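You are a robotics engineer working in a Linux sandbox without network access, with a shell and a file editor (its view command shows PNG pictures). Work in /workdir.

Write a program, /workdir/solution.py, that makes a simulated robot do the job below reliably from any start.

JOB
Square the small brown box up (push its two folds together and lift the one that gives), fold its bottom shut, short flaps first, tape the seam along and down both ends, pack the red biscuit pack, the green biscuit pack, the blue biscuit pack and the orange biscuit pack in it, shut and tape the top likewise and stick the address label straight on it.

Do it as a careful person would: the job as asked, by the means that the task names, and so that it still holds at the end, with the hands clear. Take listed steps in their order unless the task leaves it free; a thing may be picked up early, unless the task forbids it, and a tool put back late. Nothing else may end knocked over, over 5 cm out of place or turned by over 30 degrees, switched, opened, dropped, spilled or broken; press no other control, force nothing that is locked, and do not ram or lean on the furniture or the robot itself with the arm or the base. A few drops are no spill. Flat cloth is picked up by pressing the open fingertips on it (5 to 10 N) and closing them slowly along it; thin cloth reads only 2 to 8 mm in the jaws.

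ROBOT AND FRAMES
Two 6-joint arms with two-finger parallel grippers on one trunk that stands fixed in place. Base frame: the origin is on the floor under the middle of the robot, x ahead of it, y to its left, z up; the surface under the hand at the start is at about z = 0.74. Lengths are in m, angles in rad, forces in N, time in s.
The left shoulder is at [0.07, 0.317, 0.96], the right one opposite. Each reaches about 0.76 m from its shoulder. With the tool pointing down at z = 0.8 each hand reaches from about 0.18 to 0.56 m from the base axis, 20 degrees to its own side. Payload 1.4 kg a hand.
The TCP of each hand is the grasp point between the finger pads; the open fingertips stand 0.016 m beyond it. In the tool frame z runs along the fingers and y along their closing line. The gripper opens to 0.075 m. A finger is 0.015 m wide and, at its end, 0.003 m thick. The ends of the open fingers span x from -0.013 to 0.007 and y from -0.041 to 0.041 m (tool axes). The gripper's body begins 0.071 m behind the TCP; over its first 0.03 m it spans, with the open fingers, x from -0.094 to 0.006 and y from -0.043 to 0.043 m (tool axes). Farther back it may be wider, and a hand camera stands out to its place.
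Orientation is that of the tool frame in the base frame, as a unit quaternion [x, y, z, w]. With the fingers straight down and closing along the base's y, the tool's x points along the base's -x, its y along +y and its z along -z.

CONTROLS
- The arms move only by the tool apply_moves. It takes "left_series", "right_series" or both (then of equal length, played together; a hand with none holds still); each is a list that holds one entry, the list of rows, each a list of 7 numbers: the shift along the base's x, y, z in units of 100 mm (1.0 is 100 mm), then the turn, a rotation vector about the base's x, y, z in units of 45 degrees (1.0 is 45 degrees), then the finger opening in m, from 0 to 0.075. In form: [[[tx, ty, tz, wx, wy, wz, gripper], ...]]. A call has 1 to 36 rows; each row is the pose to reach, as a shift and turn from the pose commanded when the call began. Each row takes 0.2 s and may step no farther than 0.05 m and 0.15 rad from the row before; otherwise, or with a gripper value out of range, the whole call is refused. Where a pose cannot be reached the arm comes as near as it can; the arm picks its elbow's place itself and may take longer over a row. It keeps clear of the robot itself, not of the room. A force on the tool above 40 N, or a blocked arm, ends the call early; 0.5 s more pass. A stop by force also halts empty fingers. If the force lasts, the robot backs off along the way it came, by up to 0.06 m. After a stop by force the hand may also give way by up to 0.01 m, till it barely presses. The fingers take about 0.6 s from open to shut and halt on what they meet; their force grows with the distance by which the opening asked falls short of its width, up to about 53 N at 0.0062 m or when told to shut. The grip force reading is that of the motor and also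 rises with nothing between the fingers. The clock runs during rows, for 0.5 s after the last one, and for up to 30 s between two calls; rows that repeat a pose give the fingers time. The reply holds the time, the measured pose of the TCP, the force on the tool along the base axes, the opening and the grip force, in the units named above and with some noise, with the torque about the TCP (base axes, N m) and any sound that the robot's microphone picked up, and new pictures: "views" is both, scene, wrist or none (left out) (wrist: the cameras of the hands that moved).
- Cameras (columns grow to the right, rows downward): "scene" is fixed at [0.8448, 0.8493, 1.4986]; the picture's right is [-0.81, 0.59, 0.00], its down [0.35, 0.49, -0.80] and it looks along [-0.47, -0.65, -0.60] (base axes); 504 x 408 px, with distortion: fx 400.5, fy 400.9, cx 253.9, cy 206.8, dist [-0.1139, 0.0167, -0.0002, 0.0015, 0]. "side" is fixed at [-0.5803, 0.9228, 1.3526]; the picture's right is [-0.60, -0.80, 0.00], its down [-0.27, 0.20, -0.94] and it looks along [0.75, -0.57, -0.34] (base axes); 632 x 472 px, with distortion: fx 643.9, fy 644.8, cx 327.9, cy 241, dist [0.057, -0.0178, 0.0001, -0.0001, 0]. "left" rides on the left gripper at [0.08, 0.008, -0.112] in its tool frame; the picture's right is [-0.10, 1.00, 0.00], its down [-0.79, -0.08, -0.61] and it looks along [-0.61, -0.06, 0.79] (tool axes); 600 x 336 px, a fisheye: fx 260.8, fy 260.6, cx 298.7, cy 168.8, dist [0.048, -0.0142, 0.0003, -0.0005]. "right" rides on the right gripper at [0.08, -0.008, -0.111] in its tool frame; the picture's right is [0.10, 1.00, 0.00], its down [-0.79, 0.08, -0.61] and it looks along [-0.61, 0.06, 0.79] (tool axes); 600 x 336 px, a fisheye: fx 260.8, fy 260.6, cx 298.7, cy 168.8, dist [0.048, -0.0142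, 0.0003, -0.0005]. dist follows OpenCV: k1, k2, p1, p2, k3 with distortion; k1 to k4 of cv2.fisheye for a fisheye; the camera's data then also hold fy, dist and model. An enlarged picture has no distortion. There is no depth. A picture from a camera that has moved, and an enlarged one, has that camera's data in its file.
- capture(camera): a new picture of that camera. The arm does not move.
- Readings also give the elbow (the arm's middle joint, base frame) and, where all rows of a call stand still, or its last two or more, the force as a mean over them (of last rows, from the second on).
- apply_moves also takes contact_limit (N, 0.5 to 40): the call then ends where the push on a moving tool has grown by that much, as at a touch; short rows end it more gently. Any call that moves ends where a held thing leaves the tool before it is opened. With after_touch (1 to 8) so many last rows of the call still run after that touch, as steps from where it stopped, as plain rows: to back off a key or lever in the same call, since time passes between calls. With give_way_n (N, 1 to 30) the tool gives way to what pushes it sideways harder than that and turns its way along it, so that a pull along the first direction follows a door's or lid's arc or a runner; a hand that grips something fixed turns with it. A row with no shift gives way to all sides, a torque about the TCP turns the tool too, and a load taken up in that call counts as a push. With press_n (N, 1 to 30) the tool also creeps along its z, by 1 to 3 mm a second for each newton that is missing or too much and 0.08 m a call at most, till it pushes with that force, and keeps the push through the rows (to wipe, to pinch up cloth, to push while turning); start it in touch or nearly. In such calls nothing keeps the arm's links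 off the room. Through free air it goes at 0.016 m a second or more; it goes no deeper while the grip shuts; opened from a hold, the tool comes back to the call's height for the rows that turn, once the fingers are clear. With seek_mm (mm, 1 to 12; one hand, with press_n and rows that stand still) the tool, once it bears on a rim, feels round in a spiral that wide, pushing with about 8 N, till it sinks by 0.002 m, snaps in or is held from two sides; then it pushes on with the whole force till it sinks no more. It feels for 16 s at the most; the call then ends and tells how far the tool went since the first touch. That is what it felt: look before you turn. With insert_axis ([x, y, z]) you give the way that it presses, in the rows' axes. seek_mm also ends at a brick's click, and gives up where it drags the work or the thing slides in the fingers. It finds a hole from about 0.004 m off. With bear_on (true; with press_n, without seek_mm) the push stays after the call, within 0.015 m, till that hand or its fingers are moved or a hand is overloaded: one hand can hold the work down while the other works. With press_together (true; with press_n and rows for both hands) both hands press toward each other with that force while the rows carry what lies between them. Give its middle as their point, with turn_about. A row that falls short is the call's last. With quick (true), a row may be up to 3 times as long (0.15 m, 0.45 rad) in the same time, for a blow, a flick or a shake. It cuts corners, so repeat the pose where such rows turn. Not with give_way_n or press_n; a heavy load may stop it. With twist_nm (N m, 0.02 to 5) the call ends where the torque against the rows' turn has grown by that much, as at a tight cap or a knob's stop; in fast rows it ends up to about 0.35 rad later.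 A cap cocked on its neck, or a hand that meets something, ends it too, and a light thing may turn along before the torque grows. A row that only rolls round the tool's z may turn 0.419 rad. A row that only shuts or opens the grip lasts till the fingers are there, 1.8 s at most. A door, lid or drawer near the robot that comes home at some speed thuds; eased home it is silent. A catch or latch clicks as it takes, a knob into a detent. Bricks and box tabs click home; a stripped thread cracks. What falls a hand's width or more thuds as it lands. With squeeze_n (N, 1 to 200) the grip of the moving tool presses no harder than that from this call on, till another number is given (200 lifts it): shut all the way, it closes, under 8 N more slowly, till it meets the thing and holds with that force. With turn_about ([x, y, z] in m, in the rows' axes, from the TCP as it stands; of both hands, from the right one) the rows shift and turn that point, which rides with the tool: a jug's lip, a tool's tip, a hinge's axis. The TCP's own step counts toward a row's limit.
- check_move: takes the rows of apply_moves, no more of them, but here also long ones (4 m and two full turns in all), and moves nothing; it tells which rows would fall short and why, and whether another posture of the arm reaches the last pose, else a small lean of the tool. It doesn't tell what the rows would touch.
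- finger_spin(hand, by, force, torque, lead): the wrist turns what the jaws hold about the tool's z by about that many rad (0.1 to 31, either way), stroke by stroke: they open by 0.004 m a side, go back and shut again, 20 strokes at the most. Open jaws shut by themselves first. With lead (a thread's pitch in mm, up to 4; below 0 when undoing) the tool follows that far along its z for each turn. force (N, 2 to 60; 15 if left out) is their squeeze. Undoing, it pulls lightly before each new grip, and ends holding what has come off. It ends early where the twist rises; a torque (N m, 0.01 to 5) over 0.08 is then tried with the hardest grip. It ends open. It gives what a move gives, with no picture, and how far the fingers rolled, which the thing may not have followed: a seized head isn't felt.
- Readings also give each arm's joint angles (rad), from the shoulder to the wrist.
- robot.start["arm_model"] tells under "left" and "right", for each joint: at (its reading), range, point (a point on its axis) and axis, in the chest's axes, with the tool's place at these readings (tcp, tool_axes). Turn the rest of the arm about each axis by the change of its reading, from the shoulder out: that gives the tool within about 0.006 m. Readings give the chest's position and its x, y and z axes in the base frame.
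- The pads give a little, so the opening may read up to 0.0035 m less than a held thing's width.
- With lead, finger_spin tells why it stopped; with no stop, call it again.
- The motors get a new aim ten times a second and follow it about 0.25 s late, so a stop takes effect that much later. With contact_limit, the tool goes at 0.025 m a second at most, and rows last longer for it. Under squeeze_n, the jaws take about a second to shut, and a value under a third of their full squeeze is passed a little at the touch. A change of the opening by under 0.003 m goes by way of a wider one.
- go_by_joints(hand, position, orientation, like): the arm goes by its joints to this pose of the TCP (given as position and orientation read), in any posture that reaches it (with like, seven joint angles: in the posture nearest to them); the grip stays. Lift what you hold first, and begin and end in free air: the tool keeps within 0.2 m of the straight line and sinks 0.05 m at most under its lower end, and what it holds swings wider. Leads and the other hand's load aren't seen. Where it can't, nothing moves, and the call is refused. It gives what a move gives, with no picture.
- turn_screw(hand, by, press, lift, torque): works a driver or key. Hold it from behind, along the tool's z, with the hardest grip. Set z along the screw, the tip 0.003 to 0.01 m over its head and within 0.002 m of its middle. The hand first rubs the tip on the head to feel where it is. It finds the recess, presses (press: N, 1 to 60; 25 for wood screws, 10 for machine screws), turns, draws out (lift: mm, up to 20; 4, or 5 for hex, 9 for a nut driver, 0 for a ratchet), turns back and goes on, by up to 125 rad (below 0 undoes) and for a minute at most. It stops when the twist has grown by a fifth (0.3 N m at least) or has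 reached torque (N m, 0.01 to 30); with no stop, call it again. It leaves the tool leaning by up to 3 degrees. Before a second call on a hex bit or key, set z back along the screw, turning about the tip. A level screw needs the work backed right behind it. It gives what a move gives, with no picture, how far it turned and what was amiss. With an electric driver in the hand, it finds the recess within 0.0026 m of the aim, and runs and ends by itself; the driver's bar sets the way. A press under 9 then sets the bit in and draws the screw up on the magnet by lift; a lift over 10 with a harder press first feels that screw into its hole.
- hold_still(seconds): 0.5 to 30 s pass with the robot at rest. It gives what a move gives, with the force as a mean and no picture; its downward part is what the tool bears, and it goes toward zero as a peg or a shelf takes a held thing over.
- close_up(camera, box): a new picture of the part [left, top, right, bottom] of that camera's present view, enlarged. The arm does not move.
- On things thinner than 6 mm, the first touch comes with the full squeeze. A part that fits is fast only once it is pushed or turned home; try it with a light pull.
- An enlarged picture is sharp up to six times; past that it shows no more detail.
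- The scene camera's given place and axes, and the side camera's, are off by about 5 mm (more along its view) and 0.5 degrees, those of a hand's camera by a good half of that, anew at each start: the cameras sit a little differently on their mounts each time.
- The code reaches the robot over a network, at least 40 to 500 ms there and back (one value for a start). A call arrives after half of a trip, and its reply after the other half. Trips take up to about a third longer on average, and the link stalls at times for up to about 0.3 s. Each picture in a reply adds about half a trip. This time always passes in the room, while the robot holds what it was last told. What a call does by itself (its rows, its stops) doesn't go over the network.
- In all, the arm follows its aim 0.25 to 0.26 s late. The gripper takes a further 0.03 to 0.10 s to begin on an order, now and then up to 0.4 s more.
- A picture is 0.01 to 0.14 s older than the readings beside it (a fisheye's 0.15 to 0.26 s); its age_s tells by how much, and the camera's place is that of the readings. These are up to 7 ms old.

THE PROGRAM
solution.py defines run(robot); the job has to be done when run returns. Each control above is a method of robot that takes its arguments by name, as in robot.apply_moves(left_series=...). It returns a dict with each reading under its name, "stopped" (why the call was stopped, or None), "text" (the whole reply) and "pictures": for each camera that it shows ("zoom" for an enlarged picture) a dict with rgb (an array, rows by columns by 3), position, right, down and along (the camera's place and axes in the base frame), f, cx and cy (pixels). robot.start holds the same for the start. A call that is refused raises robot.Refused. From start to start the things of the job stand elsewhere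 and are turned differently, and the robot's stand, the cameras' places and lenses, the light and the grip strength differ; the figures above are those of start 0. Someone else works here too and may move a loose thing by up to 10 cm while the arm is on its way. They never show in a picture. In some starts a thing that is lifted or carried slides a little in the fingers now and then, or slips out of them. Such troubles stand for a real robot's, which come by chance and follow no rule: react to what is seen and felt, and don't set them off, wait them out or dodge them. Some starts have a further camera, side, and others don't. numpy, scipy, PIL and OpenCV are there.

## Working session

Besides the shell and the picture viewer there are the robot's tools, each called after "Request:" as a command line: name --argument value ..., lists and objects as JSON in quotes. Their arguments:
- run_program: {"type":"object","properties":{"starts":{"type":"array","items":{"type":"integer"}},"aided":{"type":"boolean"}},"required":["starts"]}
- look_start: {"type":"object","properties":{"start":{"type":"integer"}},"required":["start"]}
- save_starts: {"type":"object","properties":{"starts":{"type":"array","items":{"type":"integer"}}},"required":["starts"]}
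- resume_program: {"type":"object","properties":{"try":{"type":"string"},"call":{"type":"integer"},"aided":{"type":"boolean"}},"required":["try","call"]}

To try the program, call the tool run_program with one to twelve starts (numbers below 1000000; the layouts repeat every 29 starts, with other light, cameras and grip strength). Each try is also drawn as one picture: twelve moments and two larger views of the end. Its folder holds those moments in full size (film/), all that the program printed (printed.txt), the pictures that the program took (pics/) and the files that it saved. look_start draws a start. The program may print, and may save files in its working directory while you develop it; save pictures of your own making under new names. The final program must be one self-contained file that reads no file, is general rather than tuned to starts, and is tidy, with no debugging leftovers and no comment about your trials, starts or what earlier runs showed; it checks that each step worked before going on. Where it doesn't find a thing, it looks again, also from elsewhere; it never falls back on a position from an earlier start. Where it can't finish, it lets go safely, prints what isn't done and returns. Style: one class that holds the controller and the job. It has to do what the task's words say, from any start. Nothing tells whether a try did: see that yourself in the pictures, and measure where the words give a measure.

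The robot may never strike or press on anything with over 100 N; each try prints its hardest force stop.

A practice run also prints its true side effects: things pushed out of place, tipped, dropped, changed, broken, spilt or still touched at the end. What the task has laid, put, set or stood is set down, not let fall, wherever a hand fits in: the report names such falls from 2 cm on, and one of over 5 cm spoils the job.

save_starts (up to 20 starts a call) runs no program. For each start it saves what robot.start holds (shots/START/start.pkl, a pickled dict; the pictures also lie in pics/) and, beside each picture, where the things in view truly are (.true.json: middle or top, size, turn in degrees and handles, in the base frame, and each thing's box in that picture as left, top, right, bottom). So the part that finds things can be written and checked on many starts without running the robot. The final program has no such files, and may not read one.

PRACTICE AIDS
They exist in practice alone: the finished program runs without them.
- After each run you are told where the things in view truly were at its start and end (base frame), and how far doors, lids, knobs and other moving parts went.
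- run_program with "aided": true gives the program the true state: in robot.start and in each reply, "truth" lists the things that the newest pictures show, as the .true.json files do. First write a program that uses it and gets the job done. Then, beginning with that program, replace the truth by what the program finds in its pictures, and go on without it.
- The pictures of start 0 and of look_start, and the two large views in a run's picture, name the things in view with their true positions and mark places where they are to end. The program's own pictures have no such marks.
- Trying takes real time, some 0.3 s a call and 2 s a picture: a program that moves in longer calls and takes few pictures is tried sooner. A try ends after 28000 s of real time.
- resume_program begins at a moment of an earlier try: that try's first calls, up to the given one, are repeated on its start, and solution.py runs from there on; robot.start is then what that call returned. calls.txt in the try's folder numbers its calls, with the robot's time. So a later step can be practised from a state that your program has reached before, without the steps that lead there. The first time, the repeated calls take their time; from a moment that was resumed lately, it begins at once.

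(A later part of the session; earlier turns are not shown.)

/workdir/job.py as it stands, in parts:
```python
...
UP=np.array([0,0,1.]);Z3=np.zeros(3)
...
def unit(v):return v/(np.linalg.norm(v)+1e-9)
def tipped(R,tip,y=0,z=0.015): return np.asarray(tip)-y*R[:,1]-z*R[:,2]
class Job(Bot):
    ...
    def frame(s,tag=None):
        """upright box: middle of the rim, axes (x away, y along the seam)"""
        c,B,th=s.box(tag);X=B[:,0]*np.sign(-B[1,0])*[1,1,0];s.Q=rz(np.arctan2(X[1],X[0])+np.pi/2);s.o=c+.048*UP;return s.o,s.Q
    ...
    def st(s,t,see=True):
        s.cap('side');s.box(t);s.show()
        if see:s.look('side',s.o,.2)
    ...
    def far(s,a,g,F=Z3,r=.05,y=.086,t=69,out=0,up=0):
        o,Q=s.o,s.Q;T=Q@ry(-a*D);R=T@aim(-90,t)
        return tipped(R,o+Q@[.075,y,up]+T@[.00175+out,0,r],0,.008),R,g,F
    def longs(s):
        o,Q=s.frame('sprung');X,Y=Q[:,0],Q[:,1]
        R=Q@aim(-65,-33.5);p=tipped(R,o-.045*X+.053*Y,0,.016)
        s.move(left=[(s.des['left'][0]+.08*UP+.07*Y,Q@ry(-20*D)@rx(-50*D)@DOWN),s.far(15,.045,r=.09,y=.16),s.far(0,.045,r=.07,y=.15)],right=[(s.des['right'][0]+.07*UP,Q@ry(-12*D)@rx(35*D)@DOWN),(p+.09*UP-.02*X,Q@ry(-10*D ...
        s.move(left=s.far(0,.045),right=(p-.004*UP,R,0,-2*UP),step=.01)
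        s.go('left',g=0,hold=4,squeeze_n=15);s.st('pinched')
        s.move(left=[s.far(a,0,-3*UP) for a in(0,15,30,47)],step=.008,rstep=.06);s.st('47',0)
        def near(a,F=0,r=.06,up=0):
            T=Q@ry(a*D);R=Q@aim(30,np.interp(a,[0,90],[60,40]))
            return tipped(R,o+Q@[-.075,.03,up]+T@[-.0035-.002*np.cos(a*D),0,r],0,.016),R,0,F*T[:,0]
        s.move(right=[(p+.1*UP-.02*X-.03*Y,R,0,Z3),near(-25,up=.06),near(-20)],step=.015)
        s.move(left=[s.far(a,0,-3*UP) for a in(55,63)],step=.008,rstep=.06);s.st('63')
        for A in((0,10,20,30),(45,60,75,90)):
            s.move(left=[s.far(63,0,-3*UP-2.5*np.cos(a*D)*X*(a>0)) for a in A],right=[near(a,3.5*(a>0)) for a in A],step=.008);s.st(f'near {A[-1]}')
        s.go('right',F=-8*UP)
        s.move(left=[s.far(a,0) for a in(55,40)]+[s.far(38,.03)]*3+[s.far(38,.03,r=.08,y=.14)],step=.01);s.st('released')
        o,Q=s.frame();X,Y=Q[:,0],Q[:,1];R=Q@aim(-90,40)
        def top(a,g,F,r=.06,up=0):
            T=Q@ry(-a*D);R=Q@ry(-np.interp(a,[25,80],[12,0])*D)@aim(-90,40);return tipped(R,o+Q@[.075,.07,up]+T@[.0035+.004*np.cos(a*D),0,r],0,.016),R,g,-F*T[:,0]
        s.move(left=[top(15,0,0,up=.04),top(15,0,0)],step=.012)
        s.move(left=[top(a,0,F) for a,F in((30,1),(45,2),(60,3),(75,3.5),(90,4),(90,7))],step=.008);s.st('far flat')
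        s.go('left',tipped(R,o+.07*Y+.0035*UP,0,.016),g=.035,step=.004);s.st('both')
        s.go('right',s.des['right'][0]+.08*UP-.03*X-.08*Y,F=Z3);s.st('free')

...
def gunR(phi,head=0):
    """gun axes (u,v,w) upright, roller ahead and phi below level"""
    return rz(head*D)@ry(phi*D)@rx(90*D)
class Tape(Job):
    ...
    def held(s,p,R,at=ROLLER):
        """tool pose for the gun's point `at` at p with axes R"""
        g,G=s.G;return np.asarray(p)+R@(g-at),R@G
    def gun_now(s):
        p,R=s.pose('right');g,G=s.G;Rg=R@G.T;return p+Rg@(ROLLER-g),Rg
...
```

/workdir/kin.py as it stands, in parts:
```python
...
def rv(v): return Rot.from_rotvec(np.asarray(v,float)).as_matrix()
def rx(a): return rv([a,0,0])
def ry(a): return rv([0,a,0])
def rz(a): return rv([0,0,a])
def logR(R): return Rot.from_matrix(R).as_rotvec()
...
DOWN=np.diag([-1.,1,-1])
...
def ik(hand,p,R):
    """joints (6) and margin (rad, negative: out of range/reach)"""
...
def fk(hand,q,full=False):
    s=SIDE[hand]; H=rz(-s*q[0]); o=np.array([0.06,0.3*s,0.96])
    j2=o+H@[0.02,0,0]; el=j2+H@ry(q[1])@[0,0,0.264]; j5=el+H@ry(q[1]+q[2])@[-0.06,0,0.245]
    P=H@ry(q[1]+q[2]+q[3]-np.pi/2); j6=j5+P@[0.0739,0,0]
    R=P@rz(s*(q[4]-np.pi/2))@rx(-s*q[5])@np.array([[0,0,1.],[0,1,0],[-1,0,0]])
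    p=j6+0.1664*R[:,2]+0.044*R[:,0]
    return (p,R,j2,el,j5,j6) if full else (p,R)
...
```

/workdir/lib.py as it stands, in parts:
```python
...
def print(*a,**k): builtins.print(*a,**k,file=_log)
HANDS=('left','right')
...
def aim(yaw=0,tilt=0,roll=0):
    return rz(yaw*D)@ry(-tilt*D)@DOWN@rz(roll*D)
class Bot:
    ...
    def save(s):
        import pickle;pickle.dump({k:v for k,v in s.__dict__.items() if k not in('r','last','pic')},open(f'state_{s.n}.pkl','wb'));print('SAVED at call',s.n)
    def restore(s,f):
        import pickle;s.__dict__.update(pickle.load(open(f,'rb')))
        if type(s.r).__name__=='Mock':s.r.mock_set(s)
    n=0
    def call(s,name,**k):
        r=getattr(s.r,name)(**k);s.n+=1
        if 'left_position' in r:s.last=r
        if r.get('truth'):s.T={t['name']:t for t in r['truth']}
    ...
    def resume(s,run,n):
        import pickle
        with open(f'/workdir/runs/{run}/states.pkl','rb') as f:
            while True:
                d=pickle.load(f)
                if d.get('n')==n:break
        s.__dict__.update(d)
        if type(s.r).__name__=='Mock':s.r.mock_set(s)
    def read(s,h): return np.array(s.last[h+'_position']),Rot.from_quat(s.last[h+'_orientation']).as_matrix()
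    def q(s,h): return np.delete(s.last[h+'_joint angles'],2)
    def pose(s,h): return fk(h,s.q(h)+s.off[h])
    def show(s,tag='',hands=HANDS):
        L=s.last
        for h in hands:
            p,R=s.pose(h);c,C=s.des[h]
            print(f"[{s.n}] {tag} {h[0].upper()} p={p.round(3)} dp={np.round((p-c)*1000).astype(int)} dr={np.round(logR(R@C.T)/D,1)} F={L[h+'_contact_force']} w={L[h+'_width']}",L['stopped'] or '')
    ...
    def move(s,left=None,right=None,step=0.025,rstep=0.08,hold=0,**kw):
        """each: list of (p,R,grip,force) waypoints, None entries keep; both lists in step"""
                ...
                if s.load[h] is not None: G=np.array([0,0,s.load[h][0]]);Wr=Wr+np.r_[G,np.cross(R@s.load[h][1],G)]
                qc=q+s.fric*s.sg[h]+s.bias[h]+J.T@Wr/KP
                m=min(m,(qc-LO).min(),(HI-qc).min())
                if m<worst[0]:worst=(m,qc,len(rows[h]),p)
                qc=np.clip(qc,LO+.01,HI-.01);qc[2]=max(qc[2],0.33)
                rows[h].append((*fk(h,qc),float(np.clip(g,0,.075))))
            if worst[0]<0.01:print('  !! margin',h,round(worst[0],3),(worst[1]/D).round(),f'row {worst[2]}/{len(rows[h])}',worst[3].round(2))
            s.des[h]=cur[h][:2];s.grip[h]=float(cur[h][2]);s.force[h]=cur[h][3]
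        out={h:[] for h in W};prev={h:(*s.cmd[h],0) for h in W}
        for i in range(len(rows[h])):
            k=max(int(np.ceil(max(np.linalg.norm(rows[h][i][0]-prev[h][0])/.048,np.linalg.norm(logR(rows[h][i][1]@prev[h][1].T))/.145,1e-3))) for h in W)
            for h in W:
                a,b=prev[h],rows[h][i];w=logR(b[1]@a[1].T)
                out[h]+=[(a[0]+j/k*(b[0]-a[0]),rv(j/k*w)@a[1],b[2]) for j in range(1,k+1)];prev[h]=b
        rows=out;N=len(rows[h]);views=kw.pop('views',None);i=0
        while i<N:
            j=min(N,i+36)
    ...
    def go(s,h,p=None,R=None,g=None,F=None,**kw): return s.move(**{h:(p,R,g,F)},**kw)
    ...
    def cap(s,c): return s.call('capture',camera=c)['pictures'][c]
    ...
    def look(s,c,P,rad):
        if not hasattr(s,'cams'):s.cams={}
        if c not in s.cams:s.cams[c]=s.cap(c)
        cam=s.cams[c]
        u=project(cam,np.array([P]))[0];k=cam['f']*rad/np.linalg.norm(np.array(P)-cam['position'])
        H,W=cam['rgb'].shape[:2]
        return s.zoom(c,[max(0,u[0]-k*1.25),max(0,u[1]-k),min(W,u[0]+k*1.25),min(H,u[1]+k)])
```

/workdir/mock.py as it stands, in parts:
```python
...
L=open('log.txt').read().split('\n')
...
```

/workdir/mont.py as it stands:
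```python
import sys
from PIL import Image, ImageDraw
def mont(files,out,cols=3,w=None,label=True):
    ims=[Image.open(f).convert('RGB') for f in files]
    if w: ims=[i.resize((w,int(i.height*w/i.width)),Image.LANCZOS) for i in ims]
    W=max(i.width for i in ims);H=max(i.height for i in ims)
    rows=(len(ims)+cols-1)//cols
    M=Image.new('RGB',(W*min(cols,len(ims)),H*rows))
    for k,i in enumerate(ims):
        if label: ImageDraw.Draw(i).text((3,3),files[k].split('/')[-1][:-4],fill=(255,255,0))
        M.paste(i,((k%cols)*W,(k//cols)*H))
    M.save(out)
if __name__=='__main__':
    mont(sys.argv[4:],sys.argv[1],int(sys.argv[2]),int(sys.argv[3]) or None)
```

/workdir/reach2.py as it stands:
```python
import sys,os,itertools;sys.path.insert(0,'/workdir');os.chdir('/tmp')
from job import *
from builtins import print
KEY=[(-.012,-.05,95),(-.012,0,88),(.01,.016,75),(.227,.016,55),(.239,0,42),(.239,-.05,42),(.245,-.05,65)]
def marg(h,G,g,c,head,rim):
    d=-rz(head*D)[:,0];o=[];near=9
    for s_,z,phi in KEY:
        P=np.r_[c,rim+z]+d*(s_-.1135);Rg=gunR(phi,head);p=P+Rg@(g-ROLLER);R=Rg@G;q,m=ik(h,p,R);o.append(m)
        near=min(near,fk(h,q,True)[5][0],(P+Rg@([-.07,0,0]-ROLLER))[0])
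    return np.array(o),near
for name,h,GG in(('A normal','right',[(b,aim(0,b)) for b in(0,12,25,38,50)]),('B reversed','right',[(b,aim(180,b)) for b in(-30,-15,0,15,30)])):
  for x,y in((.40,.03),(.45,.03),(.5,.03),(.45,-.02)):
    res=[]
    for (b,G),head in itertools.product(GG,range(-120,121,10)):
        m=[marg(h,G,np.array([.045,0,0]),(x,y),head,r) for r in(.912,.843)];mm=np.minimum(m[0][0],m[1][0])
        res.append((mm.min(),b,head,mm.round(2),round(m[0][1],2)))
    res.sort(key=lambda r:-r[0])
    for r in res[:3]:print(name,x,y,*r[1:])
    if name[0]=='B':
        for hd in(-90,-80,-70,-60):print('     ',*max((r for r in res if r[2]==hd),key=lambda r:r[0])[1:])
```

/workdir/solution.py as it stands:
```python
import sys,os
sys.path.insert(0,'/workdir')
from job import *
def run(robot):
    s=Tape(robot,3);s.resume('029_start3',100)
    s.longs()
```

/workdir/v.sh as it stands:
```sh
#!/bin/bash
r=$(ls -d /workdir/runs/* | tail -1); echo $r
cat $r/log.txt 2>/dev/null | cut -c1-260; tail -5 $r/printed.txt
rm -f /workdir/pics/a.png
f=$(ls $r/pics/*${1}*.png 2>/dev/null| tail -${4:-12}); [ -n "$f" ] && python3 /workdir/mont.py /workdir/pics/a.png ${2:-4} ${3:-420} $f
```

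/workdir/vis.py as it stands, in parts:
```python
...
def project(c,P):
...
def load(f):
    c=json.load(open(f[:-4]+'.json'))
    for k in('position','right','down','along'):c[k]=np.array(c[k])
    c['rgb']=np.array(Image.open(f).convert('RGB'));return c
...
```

```bash
cd /workdir
python3 - <<'E'
s=open('job.py').read()
a=s.index("    def longs(s):");b=s.index("ROLLER=")
s=s[:a]+'''    def longs(s,goal=(.44,.03),yaw=60):
        o,Q=s.frame('sprung');X,Y=Q[:,0],Q[:,1]
        s.move(left=[(s.des['left'][0]+.08*UP+.07*Y,Q@ry(-20*D)@rx(-50*D)@DOWN),s.far(15,.045,r=.09,y=.16),s.far(0,.045,r=.07,y=.15)],right=[(s.des['right'][0]+.08*UP-.02*Y,Q@ry(-15*D)@rx(45*D)@DOWN),(o+[-.06,-.2,.12],aim(10,30))])
        s.move(left=s.far(0,.045),step=.01)
        s.go('left',g=0,hold=4,squeeze_n=30);s.st('pinched',0)
        a0=np.arctan2(Q[1,0],Q[0,0]);L=[]
        for f in np.linspace(0,1,7):
            s.o=o+f*(np.r_[goal,o[2]]-o);s.Q=rz(a0+f*(yaw*D-a0));L.append(s.far(0,0))
        s.move(left=L,step=.012,rstep=.06);s.fake=(s.o-.048*UP,s.Q@rz(-np.pi/2));o,Q=s.o,s.Q;X,Y=Q[:,0],Q[:,1];s.st('turned',0)
        R=Q@aim(-108,-33.5);p=tipped(R,o-.012*X+.054*Y,0,.016)
        s.move(right=[(p+.11*UP-.03*X,Q@ry(-15*D)@Q.T@R),(p+.07*UP,Q@ry(-8*D)@Q.T@R)]);s.move(right=(p-.006*UP,R,0,-2*UP),step=.01);s.st('held')
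        s.move(left=[s.far(a,0,-3*UP) for a in(0,15,30,45)],step=.008,rstep=.06);s.st('45',0)
        def near(a,F=0,r=.06,up=0):
            T=Q@ry(a*D);R=Q@aim(0,np.interp(a,[0,90],[60,40]))
            return tipped(R,o+Q@[-.075,.02,up]+T@[-.0035-.002*np.cos(a*D),0,r],0,.016),R,0,F*T[:,0]
        s.move(right=[(p+.11*UP-.03*X-.03*Y,Q@ry(-15*D)@Q.T@R,0,Z3),near(-25,up=.06),near(-20)],step=.015)
        s.move(left=[s.far(a,0,-3*UP) for a in(55,63)],step=.008,rstep=.06)
        for A in((0,10,20,30),(45,60,75,90)):
            s.move(left=[s.far(63,0,-3*UP-5*np.cos(a*D)*X*(a>0)) for a in A],right=[near(a,6*(a>0)) for a in A],step=.008);s.st(f'near {A[-1]}',0)
        s.go('right',F=-9*UP)
        s.move(left=[s.far(a,0) for a in(55,40)]+[s.far(38,.03)]*3+[s.far(38,.03,r=.08,y=.14)],step=.01);s.st('released')
        o,Q=s.frame();X,Y=Q[:,0],Q[:,1];R=Q@aim(-90,40);w=.045
        def top(a,F,r=.055,up=0):
            T=Q@ry(-a*D);return tipped(R,o+Q@[.0765,.075,up]+T@[.0035,0,r],w/2+.0015,.016),R,w,-F*T[:,0]
        s.move(left=[top(25,0,up=.05),top(25,0)],step=.012)
        s.move(left=[top(a,F) for a,F in((36,1),(48,2),(60,3.5),(75,5),(90,6),(90,11))],step=.008);s.st('both')
        s.go('right',s.des['right'][0]+.08*UP-.05*X-.08*Y,F=Z3);s.st('free')

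'''+s[b:]
open('job.py','w').write(s)
E
python3 mock.py 3; python3 -c "
from lib import *
import builtins;builtins.print(aim(-90,40).round(2))"; rm -f log.txt
```

```text
  !! margin right -0.038 [32. 53. 39. 89. 58. 80.] row 20/21 [0.39 0.04 1.  ] | before: [113] held: c=[0.44  0.03  0.864] X=[ 0.
  !! margin right -0.023 [32. 53. 42. 86. 59. 80.] row 0/8 [0.39 0.04 0.99] | before: [113] held: c=[0.44  0.03  0.864] X=[ 0.
  !! margin right -0.074 [25. 45. 41. 91. 52. 70.] row 8/41 [ 0.4  -0.    1.04] | before: [124] near 30: c=[0.44  0.03  0.864] X=[
mock ok, time 53
[[-0.    1.    0.  ]
 [ 0.77  0.   -0.64]
 [-0.64  0.   -0.77]]
```

```bash
cd /workdir && python3 - <<'E'
s=open('job.py').read()
s=s.replace("Q@ry(-15*D)@Q.T@R","Q@ry(-24*D)@Q.T@R").replace("Q@ry(-8*D)@Q.T@R","Q@ry(-13*D)@Q.T@R")
s=s.replace("s.move(right=[(p+.11*UP-.03*X-.03*Y,","s.move(right=[(p+.06*UP,Q@ry(-13*D)@Q.T@R,0,Z3),(p+.11*UP-.03*X-.01*Y,")
open('job.py','w').write(s)
E
python3 mock.py 3
```

```text
mock ok, time 53
```

Request:
resume_program --try "029_start3" --call 100 --aided true

```text
start 3: the program ran to its end; ended at 180 s after 42 calls; force stops 0; side effects: order carton back bottom is still touched; picture: runs/037_start3/film.png
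truly, at the start (base frame, m): small brown box middle [0.419, 0.136, 0.742], turned -91.0 degrees; red biscuit pack middle [0.389, 0.399, 0.767], turned 106.0 degrees; small brown box inside top [0.376, 0.136, 0.818], turned -91.0 degrees; green biscuit pack middle [0.478, 0.433, 0.767], turned 109.0 degrees; blue biscuit pack middle [0.338, 0.533, 0.767], turned 112.0 degrees; orange biscuit pack middle [0.427, 0.567, 0.767], turned 115.0 degrees; address label middle [0.5, -0.435, 0.823], turned -90.0 degrees; small brown box back bottom flap middle [0.331, -0.014, 0.751], turned to 0.0 degrees (shut 90.0, open 0.0); small brown box front bottom flap middle [0.332, 0.136, 0.742], turned to 0.1 degrees (shut 90.0, open 0.0); small brown box left bottom flap middle [0.336, 0.171, 0.748], turned to 0.0 degrees (shut 90.0, open 0.0); small brown box back wall middle [0.417, -0.014, 0.751], turned to 178.0 degrees (shut 90.0, open 0.0); small brown box left wall middle [0.419, 0.171, 0.748], turned to 2.0 degrees (shut 90.0, open 0.0); small brown box back top flap middle [0.504, -0.015, 0.751], turned to 0.0 degrees (shut 90.0, open 0.0); small brown box front top flap middle [0.505, 0.135, 0.742], turned to 0.1 degrees (shut 90.0, open 0.0); small brown box left top flap middle [0.501, 0.17, 0.748], turned to 0.0 degrees (shut 90.0, open 0.0); pack board middle [0.408, 0.483, 0.744], turned 21.0 degrees
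truly, at the end (base frame, m): small brown box middle [0.428, -0.053, 0.864], turned -21.0 degrees; red biscuit pack middle [0.389, 0.399, 0.767], turned 106.0 degrees; small brown box inside top [0.455, 0.019, 0.906], turned -21.0 degrees; green biscuit pack middle [0.478, 0.433, 0.767], turned 109.0 degrees; blue biscuit pack middle [0.338, 0.533, 0.767], turned 112.0 degrees; orange biscuit pack middle [0.427, 0.567, 0.767], turned 115.0 degrees; address label middle [0.5, -0.435, 0.823], turned -90.0 degrees; small brown box left bottom flap middle [0.383, 0.047, 0.909], turned to 88.9 degrees (shut 90.0, open 0.0); small brown box front bottom flap middle [0.438, -0.025, 0.935], turned to 52.8 degrees (shut 90.0, open 0.0); small brown box back bottom flap middle [0.464, 0.062, 0.931], turned to 60.4 degrees (shut 90.0, open 0.0); small brown box left wall middle [0.347, 0.059, 0.864], turned to 92.4 degrees (shut 90.0, open 0.0); small brown box back wall middle [0.476, 0.093, 0.864], turned to 87.6 degrees (shut 90.0, open 0.0); small brown box right bottom flap middle [0.52, -0.008, 0.909], turned to 88.8 degrees (shut 90.0, open 0.0); small brown box left top flap middle [0.348, 0.059, 0.781], turned to 1.2 degrees (shut 90.0, open 0.0); small brown box right wall middle [0.557, -0.02, 0.864], turned to 92.4 degrees (shut 90.0, open 0.0); small brown box back top flap middle [0.476, 0.092, 0.778], turned to 0.8 degrees (shut 90.0, open 0.0)
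truly, parts that move: small brown box back bottom flap turns from 90 (shut) to 0 (open) degrees: 0 at the start, -0.6 to 64.5 on the way, 60.4 at the end; small brown box front bottom flap turns from 90 (shut) to 0 (open) degrees: 0.1 at the start, -1 to 90.3 on the way, 52.8 at the end; small brown box left bottom flap turns from 90 (shut) to 0 (open) degrees: 0 at the start, 0 to 105.5 on the way, 88.9 at the end; small brown box back wall turns from 90 (shut) to 0 (open) degrees: 178 at the start, 87.6 to 178 on the way, 87.6 at the end; small brown box left wall turns from 90 (shut) to 0 (open) degrees: 2 at the start, 2 to 92.4 on the way, 92.4 at the end; small brown box back top flap turns from 90 (shut) to 0 (open) degrees: 0 at the start, 0 to 2.3 on the way, 0.8 at the end; small brown box front top flap turns from 90 (shut) to 0 (open) degrees: 0.1 at the start, -3.3 to 4.6 on the way, 4.6 at the end; small brown box left top flap turns from 90 (shut) to 0 (open) degrees: 0 at the start, 0 to 1.3 on the way, 1.2 at the end
```

```bash
cd /workdir && ./v.sh zoom 4 400 4
```

```text
/workdir/runs/037_start3
[101] sprung: c=[0.426 0.034 0.864] X=[ 0.04 -1.   -0.  ] Z=[-0. -0.  1.] th=87.7 Bb=0 Fb=0 Lb=68 Lt=1 Rb=71 Rt=0
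[106] pinched: c=[0.427 0.035 0.864] X=[ 0.04 -1.   -0.  ] Z=[ 0.01 -0.    1.  ] th=87.3 Bb=-1 Bt=1 Fb=0 Lb=68 Lt=1 Rb=69
[106]  L p=[0.5   0.131 0.961] dp=[ 0  0 -4] dr=[0.3 0.6 0.4] F=[3.9, 2.3, 0.0] w=0.0029 
[106]  R p=[ 0.362 -0.17   1.028] dp=[-4 -5 -4] dr=[-1.2  0.9  0.2] F=[4.8, 2.1, 2.2] w=0.0 
[109] turned: c=[0.434 0.03  0.865] X=[ 0.86 -0.51  0.  ] Z=[0.   0.01 1.  ] th=87.3 Bb=-0 Bt=1 Fb=0 Lb=68 Lt=1 Rb=69
[109]  L p=[0.396 0.143 0.965] dp=[-1 -1  0] dr=[-0.   0.1 -0.9] F=[5.0, -1.3, 1.6] w=0.0029 
[109]  R p=[ 0.362 -0.17   1.028] dp=[-4 -5 -4] dr=[-1.2  0.9  0.3] F=[4.3, 1.1, 1.6] w=0.0 
[113] held: c=[0.436 0.031 0.864] X=[ 0.87 -0.5  -0.  ] Z=[ 0. -0.  1.] th=87.6 Bb=-0 Bt=1 Fb=1 Lb=68 Lt=1 Rb=69
[113]  L p=[0.397 0.145 0.964] dp=[-1  2  0] dr=[-0.2  0.1  0.7] F=[5.3, 0.0, 1.4] w=0.0029 
[113]  R p=[0.399 0.042 0.984] dp=[ 6  2 64] dr=[ 3.  -6.7 -1.4] F=[-7.1, -5.2, 20.2] w=0.0 
[118] 45: c=[0.439 0.023 0.864] X=[ 0.87 -0.5   0.  ] Z=[-0.  0.  1.] th=89.9 Bb=42 Bt=2 Fb=0 Ft=2 Lb=106 Lt=1 Rb=96
[118]  L p=[0.379 0.108 0.95 ] dp=[ 1 -3 -1] dr=[-2.9  0.3  0.2] F=[1.3, 0.6, 7.4] w=0.003 
[118]  R p=[0.399 0.037 0.914] dp=[ 6 -3 -5] dr=[-1.9 -0.8 -0.8] F=[2.0, 0.3, 3.7] w=0.0 
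[124] near 30: c=[0.444 0.041 0.864] X=[ 0.91 -0.42 -0.  ] Z=[ 0. -0.  1.] th=90.3 Bb=63 Bt=2 Fb=25 Lb=88 Lt=1 Rb=88
[124]  L p=[0.372 0.109 0.934] dp=[-2  7 -3] dr=[-0.1 -0.2  2.1] F=[4.3, 1.7, 5.0] w=0.0029 
[124]  R p=[ 0.391 -0.018  0.972] dp=[-1 -4 -4] dr=[-0.3  0.8 -0.6] F=[-7.8, -9.3, 0.9] w=0.0 
[127] near 90: c=[0.45  0.048 0.864] X=[ 0.92 -0.4  -0.  ] Z=[ 0. -0.  1.] th=92.4 Bb=64 Fb=65 Ft=-3 Lb=89 Lt=1 Rb=89
[127]  L p=[0.373 0.115 0.933] dp=[ 0 14 -5] dr=[ 0.9 -0.1  3.3] F=[2.3, 0.6, 2.9] w=0.003 
[127]  R p=[0.41  0.011 0.949] dp=[ 0 -7 21] dr=[-0.1 -0.6 -0.3] F=[-8.6, -10.7, 14.5] w=0.0 
[131] released: c=[0.45  0.046 0.864] X=[ 0.91 -0.41 -0.  ] Z=[ 0. -0.  1.] th=92.0 Bb=36 Fb=90 Ft=-2 Lb=90 Lt=1 Rb=90
[131]  L p=[0.324 0.125 0.98 ] dp=[-1 -1  2] dr=[-0.9 -0.3  0.2] F=[2.8, -2.4, 0.7] w=0.03 
[131]  R p=[0.41  0.015 0.932] dp=[ 0 -3  4] dr=[-1.3  0.3 -0.1] F=[-1.3, -2.5, 11.5] w=0.0 
[137] both: c=[0.446 0.039 0.864] X=[ 0.91 -0.41  0.  ] Z=[-0. -0.  1.] th=92.1 Bb=38 Fb=90 Ft=5 Lb=90 Lt=1 Rb=90
[137]  L p=[0.391 0.087 0.964] dp=[20  9 36] dr=[-4.1 -5.9  6.6] F=[-11.3, 17.7, 23.3] w=0.0441 
[137]  R p=[0.409 0.007 0.931] dp=[ -1 -11   4] dr=[-0.   4.1 -3.8] F=[0.4, -9.3, 15.0] w=0.0 
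[141] free: c=[0.452 0.02  0.864] X=[ 0.94 -0.35 -0.  ] Z=[ 0. -0.  1.] th=92.4 Bb=60 Bt=1 Fb=53 Lb=89 Lt=1 Rb=89
[141]  L p=[0.386 0.08  0.938] dp=[15  2 11] dr=[-0.1 -4.5  2.5] F=[-0.6, 2.8, 15.5] w=0.0465 
[141]  R p=[ 0.463 -0.058  1.008] dp=[0 2 0] dr=[-0.1 -0.5  0.1] F=[-8.1, -2.6, -2.9] w=0.0 
```

View /workdir/pics/a.png

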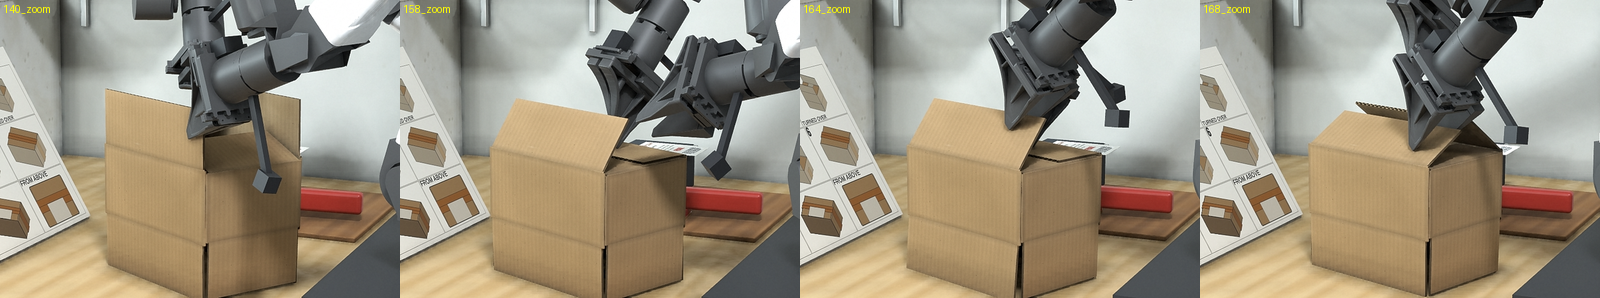

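```bash
cd /workdir
cat > body.py <<'E'
"""rough sphere model of an arm, the hand and the held gun (dry runs only)"""
from kin import *
def chain(a,b,r0,r1,n):return [(*(np.array(a)+f*(np.array(b)-np.array(a))),r0+f*(r1-r0)) for f in np.linspace(0,1,n)]
def hand(w):
    S=[]
    for s in(-1,1):
        y=lambda t:s*(w/2+t)
        S+=chain((.002,y(.002),.013),(-.003,y(.011),-.05),.003,.011,6)+chain((-.02,y(.005),-.015),(-.085,y(.011),-.052),.005,.011,6)+chain((-.02,y(.011),-.05),(-.06,y(.011),-.05),.011,.011,3)
    for y in(-.03,0,.03):S+=chain((-.008,y,-.084),(-.081,y,-.084),.014,.014,5)
    S+=chain((-.044,0,-.115),(-.044,0,-.166),.032,.034,3)+chain((0,0,-.118),(.07,0,-.118),.007,.007,5)+[(.087,0,-.118,.018)]
    return np.array(S)
GUN=np.array(chain((-.05,0,0),(.06,0,0),.018,.018,6)+[(.131,.05,w,.05) for w in(-.005,.005)]+[(.24,0,w,.012) for w in(-.015,0,.015)]+chain((.08,0,-.02),(.22,0,-.02),.015,.012,6))
def spheres(h,q,w,G=None):
    p,R,j2,el,j5,j6=fk(h,q,True);H=hand(w);H[:,:3]=p+H[:,:3]@R.T
    u=(el-j2)/.264;f=(j5-el)/.252;n=np.cross(np.cross(u,f),f);n/=np.linalg.norm(n)+1e-9
    P=(j6-j5)/.0739;ax=np.cross(P,np.cross(u,f));ax/=np.linalg.norm(ax)+1e-9
    A=np.array(chain(j2,el,.045,.04,7)+chain(el-.05*n,j5,.04,.034,8)+chain(j5,j6,.034,.034,3)+[(*(j6+.06*ax),.032)])
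    out={'hand':H,'arm':A}
    if G is not None:
        g=GUN.copy();g[:,:3]=p+(g[:,:3]-G[0])@(R@G[1].T).T;out['gun']=g
    return out
def gap(A,B):return (np.linalg.norm(A[:,None,:3]-B[None,:,:3],axis=2)-A[:,None,3]-B[None,:,3]).min()
def clearance(q,w,G=None):
    L=spheres('left',q['left'],w['left']);Rr=spheres('right',q['right'],w['right'],G)
    o=[(gap(a,b),f'L{i}-R{j}') for i,a in L.items() for j,b in Rr.items()]
    mast=np.array(chain((-.05,0,.9),(-.05,0,1.5),.05,.05,13))
    for n,S in(('L',L),('R',Rr)):
        for i,a in S.items():
            o+=[(gap(a,mast),n+i+'-mast')]
            if i!='arm':o+=[((np.maximum(a[:,0]-.14,a[:,2]-.89)-a[:,3]).min(),n+i+'-slab')]
    return min(o)
E
python3 - <<'E'
s=open('/workdir/lib.py').read()
s=s.replace("        out={h:[] for h in W};prev","""        if type(s.r).__name__=='Mock':
            import body
            c=min((*body.clearance({k:ik(k,*(path[k][i][:2] if k in W else s.des[k]))[0] for k in HANDS},{k:path[k][i][2] if k in W else s.grip[k] for k in HANDS},s.G if s.load['right'] else None),i) for i in range(len(path[h])))
            if c[0]<.015:print('  !! near',round(c[0],3),c[1],f'row {c[2]}/{len(path[h])}')
        out={h:[] for h in W};prev""")
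open('/workdir/lib.py','w').write(s)
E
python3 mock.py 3; python3 -c "
import pickle;s=pickle.load(open('/workdir/shots/3/start.pkl','rb'));print([k for k in s])
from vis import *
c=load('/workdir/shots/3/pics/000_side.png')
im=c['rgb'].copy()
import body
for h in('left','right'):
  for S in body.spheres(h,np.delete(s[h+'_joint angles'],2),.075).values():
    for x in S:
      u=project(c,x[None,:3])[0];cv2.circle(im,tuple(int(v) for v in u),int(c['f']*x[3]/((x[:3]-c['position'])@c['along'])),(255,0,0),1)
for P in([(.14,.4,.89),(.14,-.4,.89)],[(-.05,0,.9),(-.05,0,1.4)]):
  u=project(c,np.array(P)).astype(int);cv2.line(im,tuple(u[0]),tuple(u[1]),(0,255,0),1)
Image.fromarray(im).resize((1106,826)).save('/workdir/pics/a.png')"
```

```text
  !! near -0.001 Lhand-Rhand row 15/16 | before: [137] both: c=[0.44  0.03  0.864] X=[ 0.
  !! near -0.019 Lhand-Rhand row 7/12 | before: [137] both: c=[0.44  0.03  0.864] X=[ 0.
  !! near 0.006 Lhand-Rhand row 0/5 | before: [141] free: c=[0.44  0.03  0.864] X=[ 0.
mock ok, time 53
['stopped', 'text', 'time', 'left_position', 'left_orientation', 'left_contact_force', 'left_ft_torque', 'left_width', 'left_finger_force', 'left_joint angles', 'left_elbow', 'right_position', 'right_orientation', 'right_contact_force', 'right_ft_torque', 'right_width', 'right_finger_force', 'right_joint angles', 'right_elbow', 'chest position', 'chest axes', 'pictures', 'arm_model']
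```

View /workdir/pics/a.png

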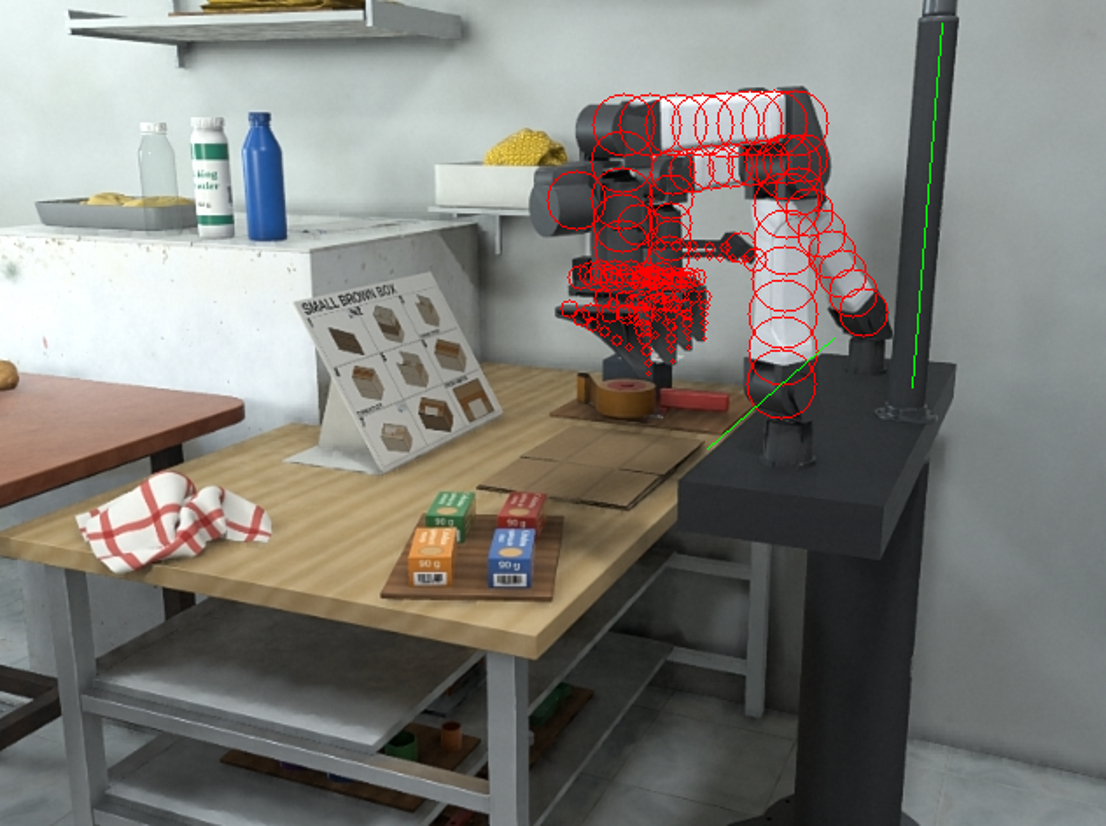

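```bash
cd /workdir && sed -i 's/chain((-.05,0,.9),(-.05,0,1.5),.05,.05,13)/chain((-.04,0,.9),(-.04,0,1.5),.03,.03,21)/; s/a\[:,2\]-.89/a[:,2]-.875/' body.py && python3 - <<'E'
s=open('job.py').read()
a=s.index("    def longs(s,");b=s.index("ROLLER=")
s=s[:a]+'''    def carry(s,goal,yaw,a0,a1,F=Z3):
        """move the box by the pinched far flap"""
        o=s.o;b=np.arctan2(s.Q[1,0],s.Q[0,0]);L=[]
        for f in np.linspace(0,1,5):
            s.o=o+f*(np.r_[goal,o[2]]-o);s.Q=rz(b+f*(yaw*D-b));L.append(s.far(a0+f*(a1-a0),0,F))
        s.move(left=L,step=.012,rstep=.06);s.fake=(s.o-.048*UP,s.Q@rz(-np.pi/2));return s.o,s.Q,s.Q[:,0],s.Q[:,1]
    def longs(s,goal=(.44,.02),yaw=56):
        o,Q=s.frame('sprung');X,Y=Q[:,0],Q[:,1]
        s.move(left=[(s.des['left'][0]+.08*UP+.07*Y,Q@ry(-20*D)@rx(-50*D)@DOWN),s.far(15,.045,r=.09,y=.16),s.far(0,.045,r=.07,y=.15)],right=[(s.des['right'][0]+.08*UP-.02*Y,Q@ry(-15*D)@rx(45*D)@DOWN),(o+[-.06,-.2,.12],aim(10,30))])
        s.move(left=s.far(0,.045),step=.01)
        s.go('left',g=0,hold=4,squeeze_n=30);s.st('pinched',0)
        o,Q,X,Y=s.carry((.41,.02),28,0,0);s.st('turned',0)
        R=Q@aim(-85,-33.5);p=tipped(R,o-.025*X+.055*Y,0,.016);hi=[(p+.06*UP,Q@ry(-6*D)@Q.T@R,0,Z3),(p+.11*UP-.01*X,Q@ry(-18*D)@Q.T@R)]
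        s.move(right=hi[::-1]);s.move(right=(p-.006*UP,R,0,-2*UP),step=.01);s.st('held',0)
        s.move(left=[s.far(a,0,-3*UP) for a in(0,15,30,43)],step=.008,rstep=.06);s.st('43',0)
        s.move(right=hi+[(o+[-.02,-.17,.13],aim(60,50))],step=.015)
        s.move(left=[s.far(a,0,-3*UP) for a in(55,63)],step=.008,rstep=.06)
        o,Q,X,Y=s.carry(goal,yaw,63,63);s.st('turned',0)
        def near(a,F=0,r=.06,up=0):
            T=Q@ry(a*D);R=Q@aim(30,np.interp(a,[0,90],[60,50]))
            return tipped(R,o+Q@[-.075,0,up]+T@[-.0035-.002*np.cos(a*D),0,r],0,.016),R,0,F*T[:,0]
        s.move(right=[near(-25,up=.04),near(-20)],step=.015)
        for A in((0,10,20,30),(45,60,75,90)):
            s.move(left=[s.far(63,0,-3*UP-5*np.cos(a*D)*X*(a>0)) for a in A],right=[near(a,6*(a>0)) for a in A],step=.008);s.st(f'near {A[-1]}',0)
        s.go('right',F=-9*UP)
        s.move(left=[s.far(a,0) for a in(55,40)]+[s.far(38,.03)]*3+[s.far(38,.03,r=.08,y=.14)],step=.01);s.st('released',0)
        o,Q=s.frame();X,Y=Q[:,0],Q[:,1];R=Q@aim(-90,48);w=.045
        def top(a,F,r=.055,up=0):
            T=Q@ry(-a*D);return tipped(R,o+Q@[.0765,.085,up]+T@[.0035,0,r],w/2+.0015,.016),R,w,-F*T[:,0]
        s.move(left=[top(25,0,up=.05),top(25,0)],step=.012)
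        s.move(left=[top(a,F) for a,F in((36,1),(48,2),(60,3.5),(75,5),(90,6),(90,11))],step=.008);s.st('both',0)
        s.go('right',s.des['right'][0]+.08*UP-.05*X-.08*Y,F=Z3);s.st('free')

'''+s[b:]
s+='''    def swing(s,h,p,R,n=6,**k):
        """straight in joint space"""
        a=ik(h,*s.des[h])[0];b=ik(h,p,R)[0]
        return s.move(**{h:[fk(h,a+f*(b-a)) for f in np.linspace(0,1,n+1)[1:]]},**k)
    def gun_truth(s,cam='right'):
        s.cap(cam);t=s.T['red tape gun'];H=np.array(t['handles'][0]);c=np.array(t['centre'])-H
        return H,c,rz(np.arctan2(c[1],c[0])-np.arctan2(.0245,.0915))
    def grab(s,H,Rg,G):
        s.G=G;p,R=s.held(H,Rg,Z3)
        s.move(right=[(p+.06*UP,R,.05),(p,)],step=.015,hold=1)
        s.go('right',g=0,hold=4,squeeze_n=200);s.show('grip',['right'])
        s.load['right']=(4,s.G[1].T@(np.array([.115,.035,0])-s.G[0]))
    def regrip(s):
        s.swing('right',[.33,-.28,.91],aim(0,15));H,c,Rg=s.gun_truth();s.home=(H,Rg)
        s.grab(H,Rg,(np.array([.035,0,-.006]),aim(0,15)))
        P=H+[0,-.13,0];a=np.arctan2(Rg[1,0],Rg[0,0]);b=75*D
        s.move(right=[s.held(H+f*(P-H)+z*UP,rz(a+f*(b-a)),Z3) for f,z in((0,.03),(.5,.035),(1,.03),(1,0))],step=.015)
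        s.load['right']=None;s.go('right',hold=1);s.go('right',g=.05,hold=2);s.go('right',s.des['right'][0]+.07*UP)
        H,c,Rg=s.gun_truth() if type(s.r).__name__!='Mock' else (P,0,rz(b));print('parked',H,np.arctan2(Rg[1,0],Rg[0,0])/D);s.park=(H,Rg)
        s.G=(np.array([.04,0,-.006]),aim(180,-12));p,R=s.held(H,Rg,Z3);s.swing('right',p+.06*UP,R,rstep=.14)
        s.grab(H,Rg,s.G)
        s.go('right',p+.1*UP,step=.015);s.fix_grip()
        s.swing('right',*s.held([.5,-.25,.9],gunR(80,-50)),n=8);s.fix_grip()
    def fix_grip(s):
        if type(s.r).__name__=='Mock':return
        H,c,_=s.gun_truth();p,R=s.pose('right');g,G=s.G;Rg=R@G.T
        n=Rg@unit(np.array([.0915,.0245,0]));Rg=rv(np.cross(n,unit(c)))@Rg
        s.G=(Rg.T@(p-H),Rg.T@R);print('grip',s.G[0].round(4),(logR(s.G[1]@aim(180,-12).T)/D).round(1),'len',np.linalg.norm(c).round(4))
    def at(s,t,z,phi,F=(0,0)):
        """roller middle t from the start wall, z over the rim"""
        Y=s.Q[:,1];hd=np.arctan2(-Y[1],-Y[0])/D
        return (*s.held(s.o+(t-.1135)*Y+z*UP,gunR(phi,hd)),0,F[0]*Y+F[1]*UP)
    def roll(s,tag,L,see=True,**k):
        ok=s.move(right=[s.at(*w) for w in L],**{'step':.008,'rstep':.05,**k});s.st(tag,0)
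        P,Rg=s.gun_now();d=s.Q.T@(P-s.o);print('    roller t,z,x',(np.array([d[1]+.1135,d[2],d[0]])*1000).round(),'phi',(np.arctan2(-Rg[2,0],-Rg[:,0]@s.Q[:,1])/D).round())
        if see:s.look('side',P,.1);s.look('scene',P,.1)
'''
open('job.py','w').write(s)
E
cat > solution.py <<'E'
import sys,os
sys.path.insert(0,'/workdir')
from job import *
def run(robot):
    s=Tape(robot,3);s.resume('029_start3',100)
    s.longs();s.regrip();s.frame('go')
    s.roll('ready',[(-.06,.02,90),(-.04,-.045,95)],step=.02)
    s.roll('wall',[(-.012,-.045,95),(-.012,-.045,95,(3,0))])
    s.roll('up',[(-.012,0,90,(3,0)),(-.008,.012,88,(2,-2)),(0,.0155,85,(1,-4)),(.09,.0155,80,(2,-5))])
E
python3 mock.py 3
```

```text
Traceback (most recent call last):
  File "/workdir/mock.py", line 34, in <module>
    m=Mock(int(sys.argv[1]));runpy.run_path('/workdir/'+(sys.argv[2] if len(sys.argv)>2 else 'solution.py'))['run'](m)
                             ~~~~~~~~~~~~~~~~~~~~~~~~~~~~~~~~~~~~~~~~~~~~~~~~~~~~~~~~~~~~~~~~~~~~~~~~~~~~~~~~~~~~~~^^^
  File "/workdir/solution.py", line 6, in run
    s.longs();s.regrip();s.frame('go')
              ~~~~~~~~^^
  File "/workdir/job.py", line 193, in regrip
    s.swing('right',[.33,-.28,.91],aim(0,15));H,c,Rg=s.gun_truth();s.home=(H,Rg)
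                                                     ~~~~~~~~~~~^^
  File "/workdir/job.py", line 185, in gun_truth
    s.cap(cam);t=s.T['red tape gun'];H=np.array(t['handles'][0]);c=np.array(t['centre'])-H
                 ~~~^^^^^^^^^^^^^^^^
KeyError: 'red tape gun'
```

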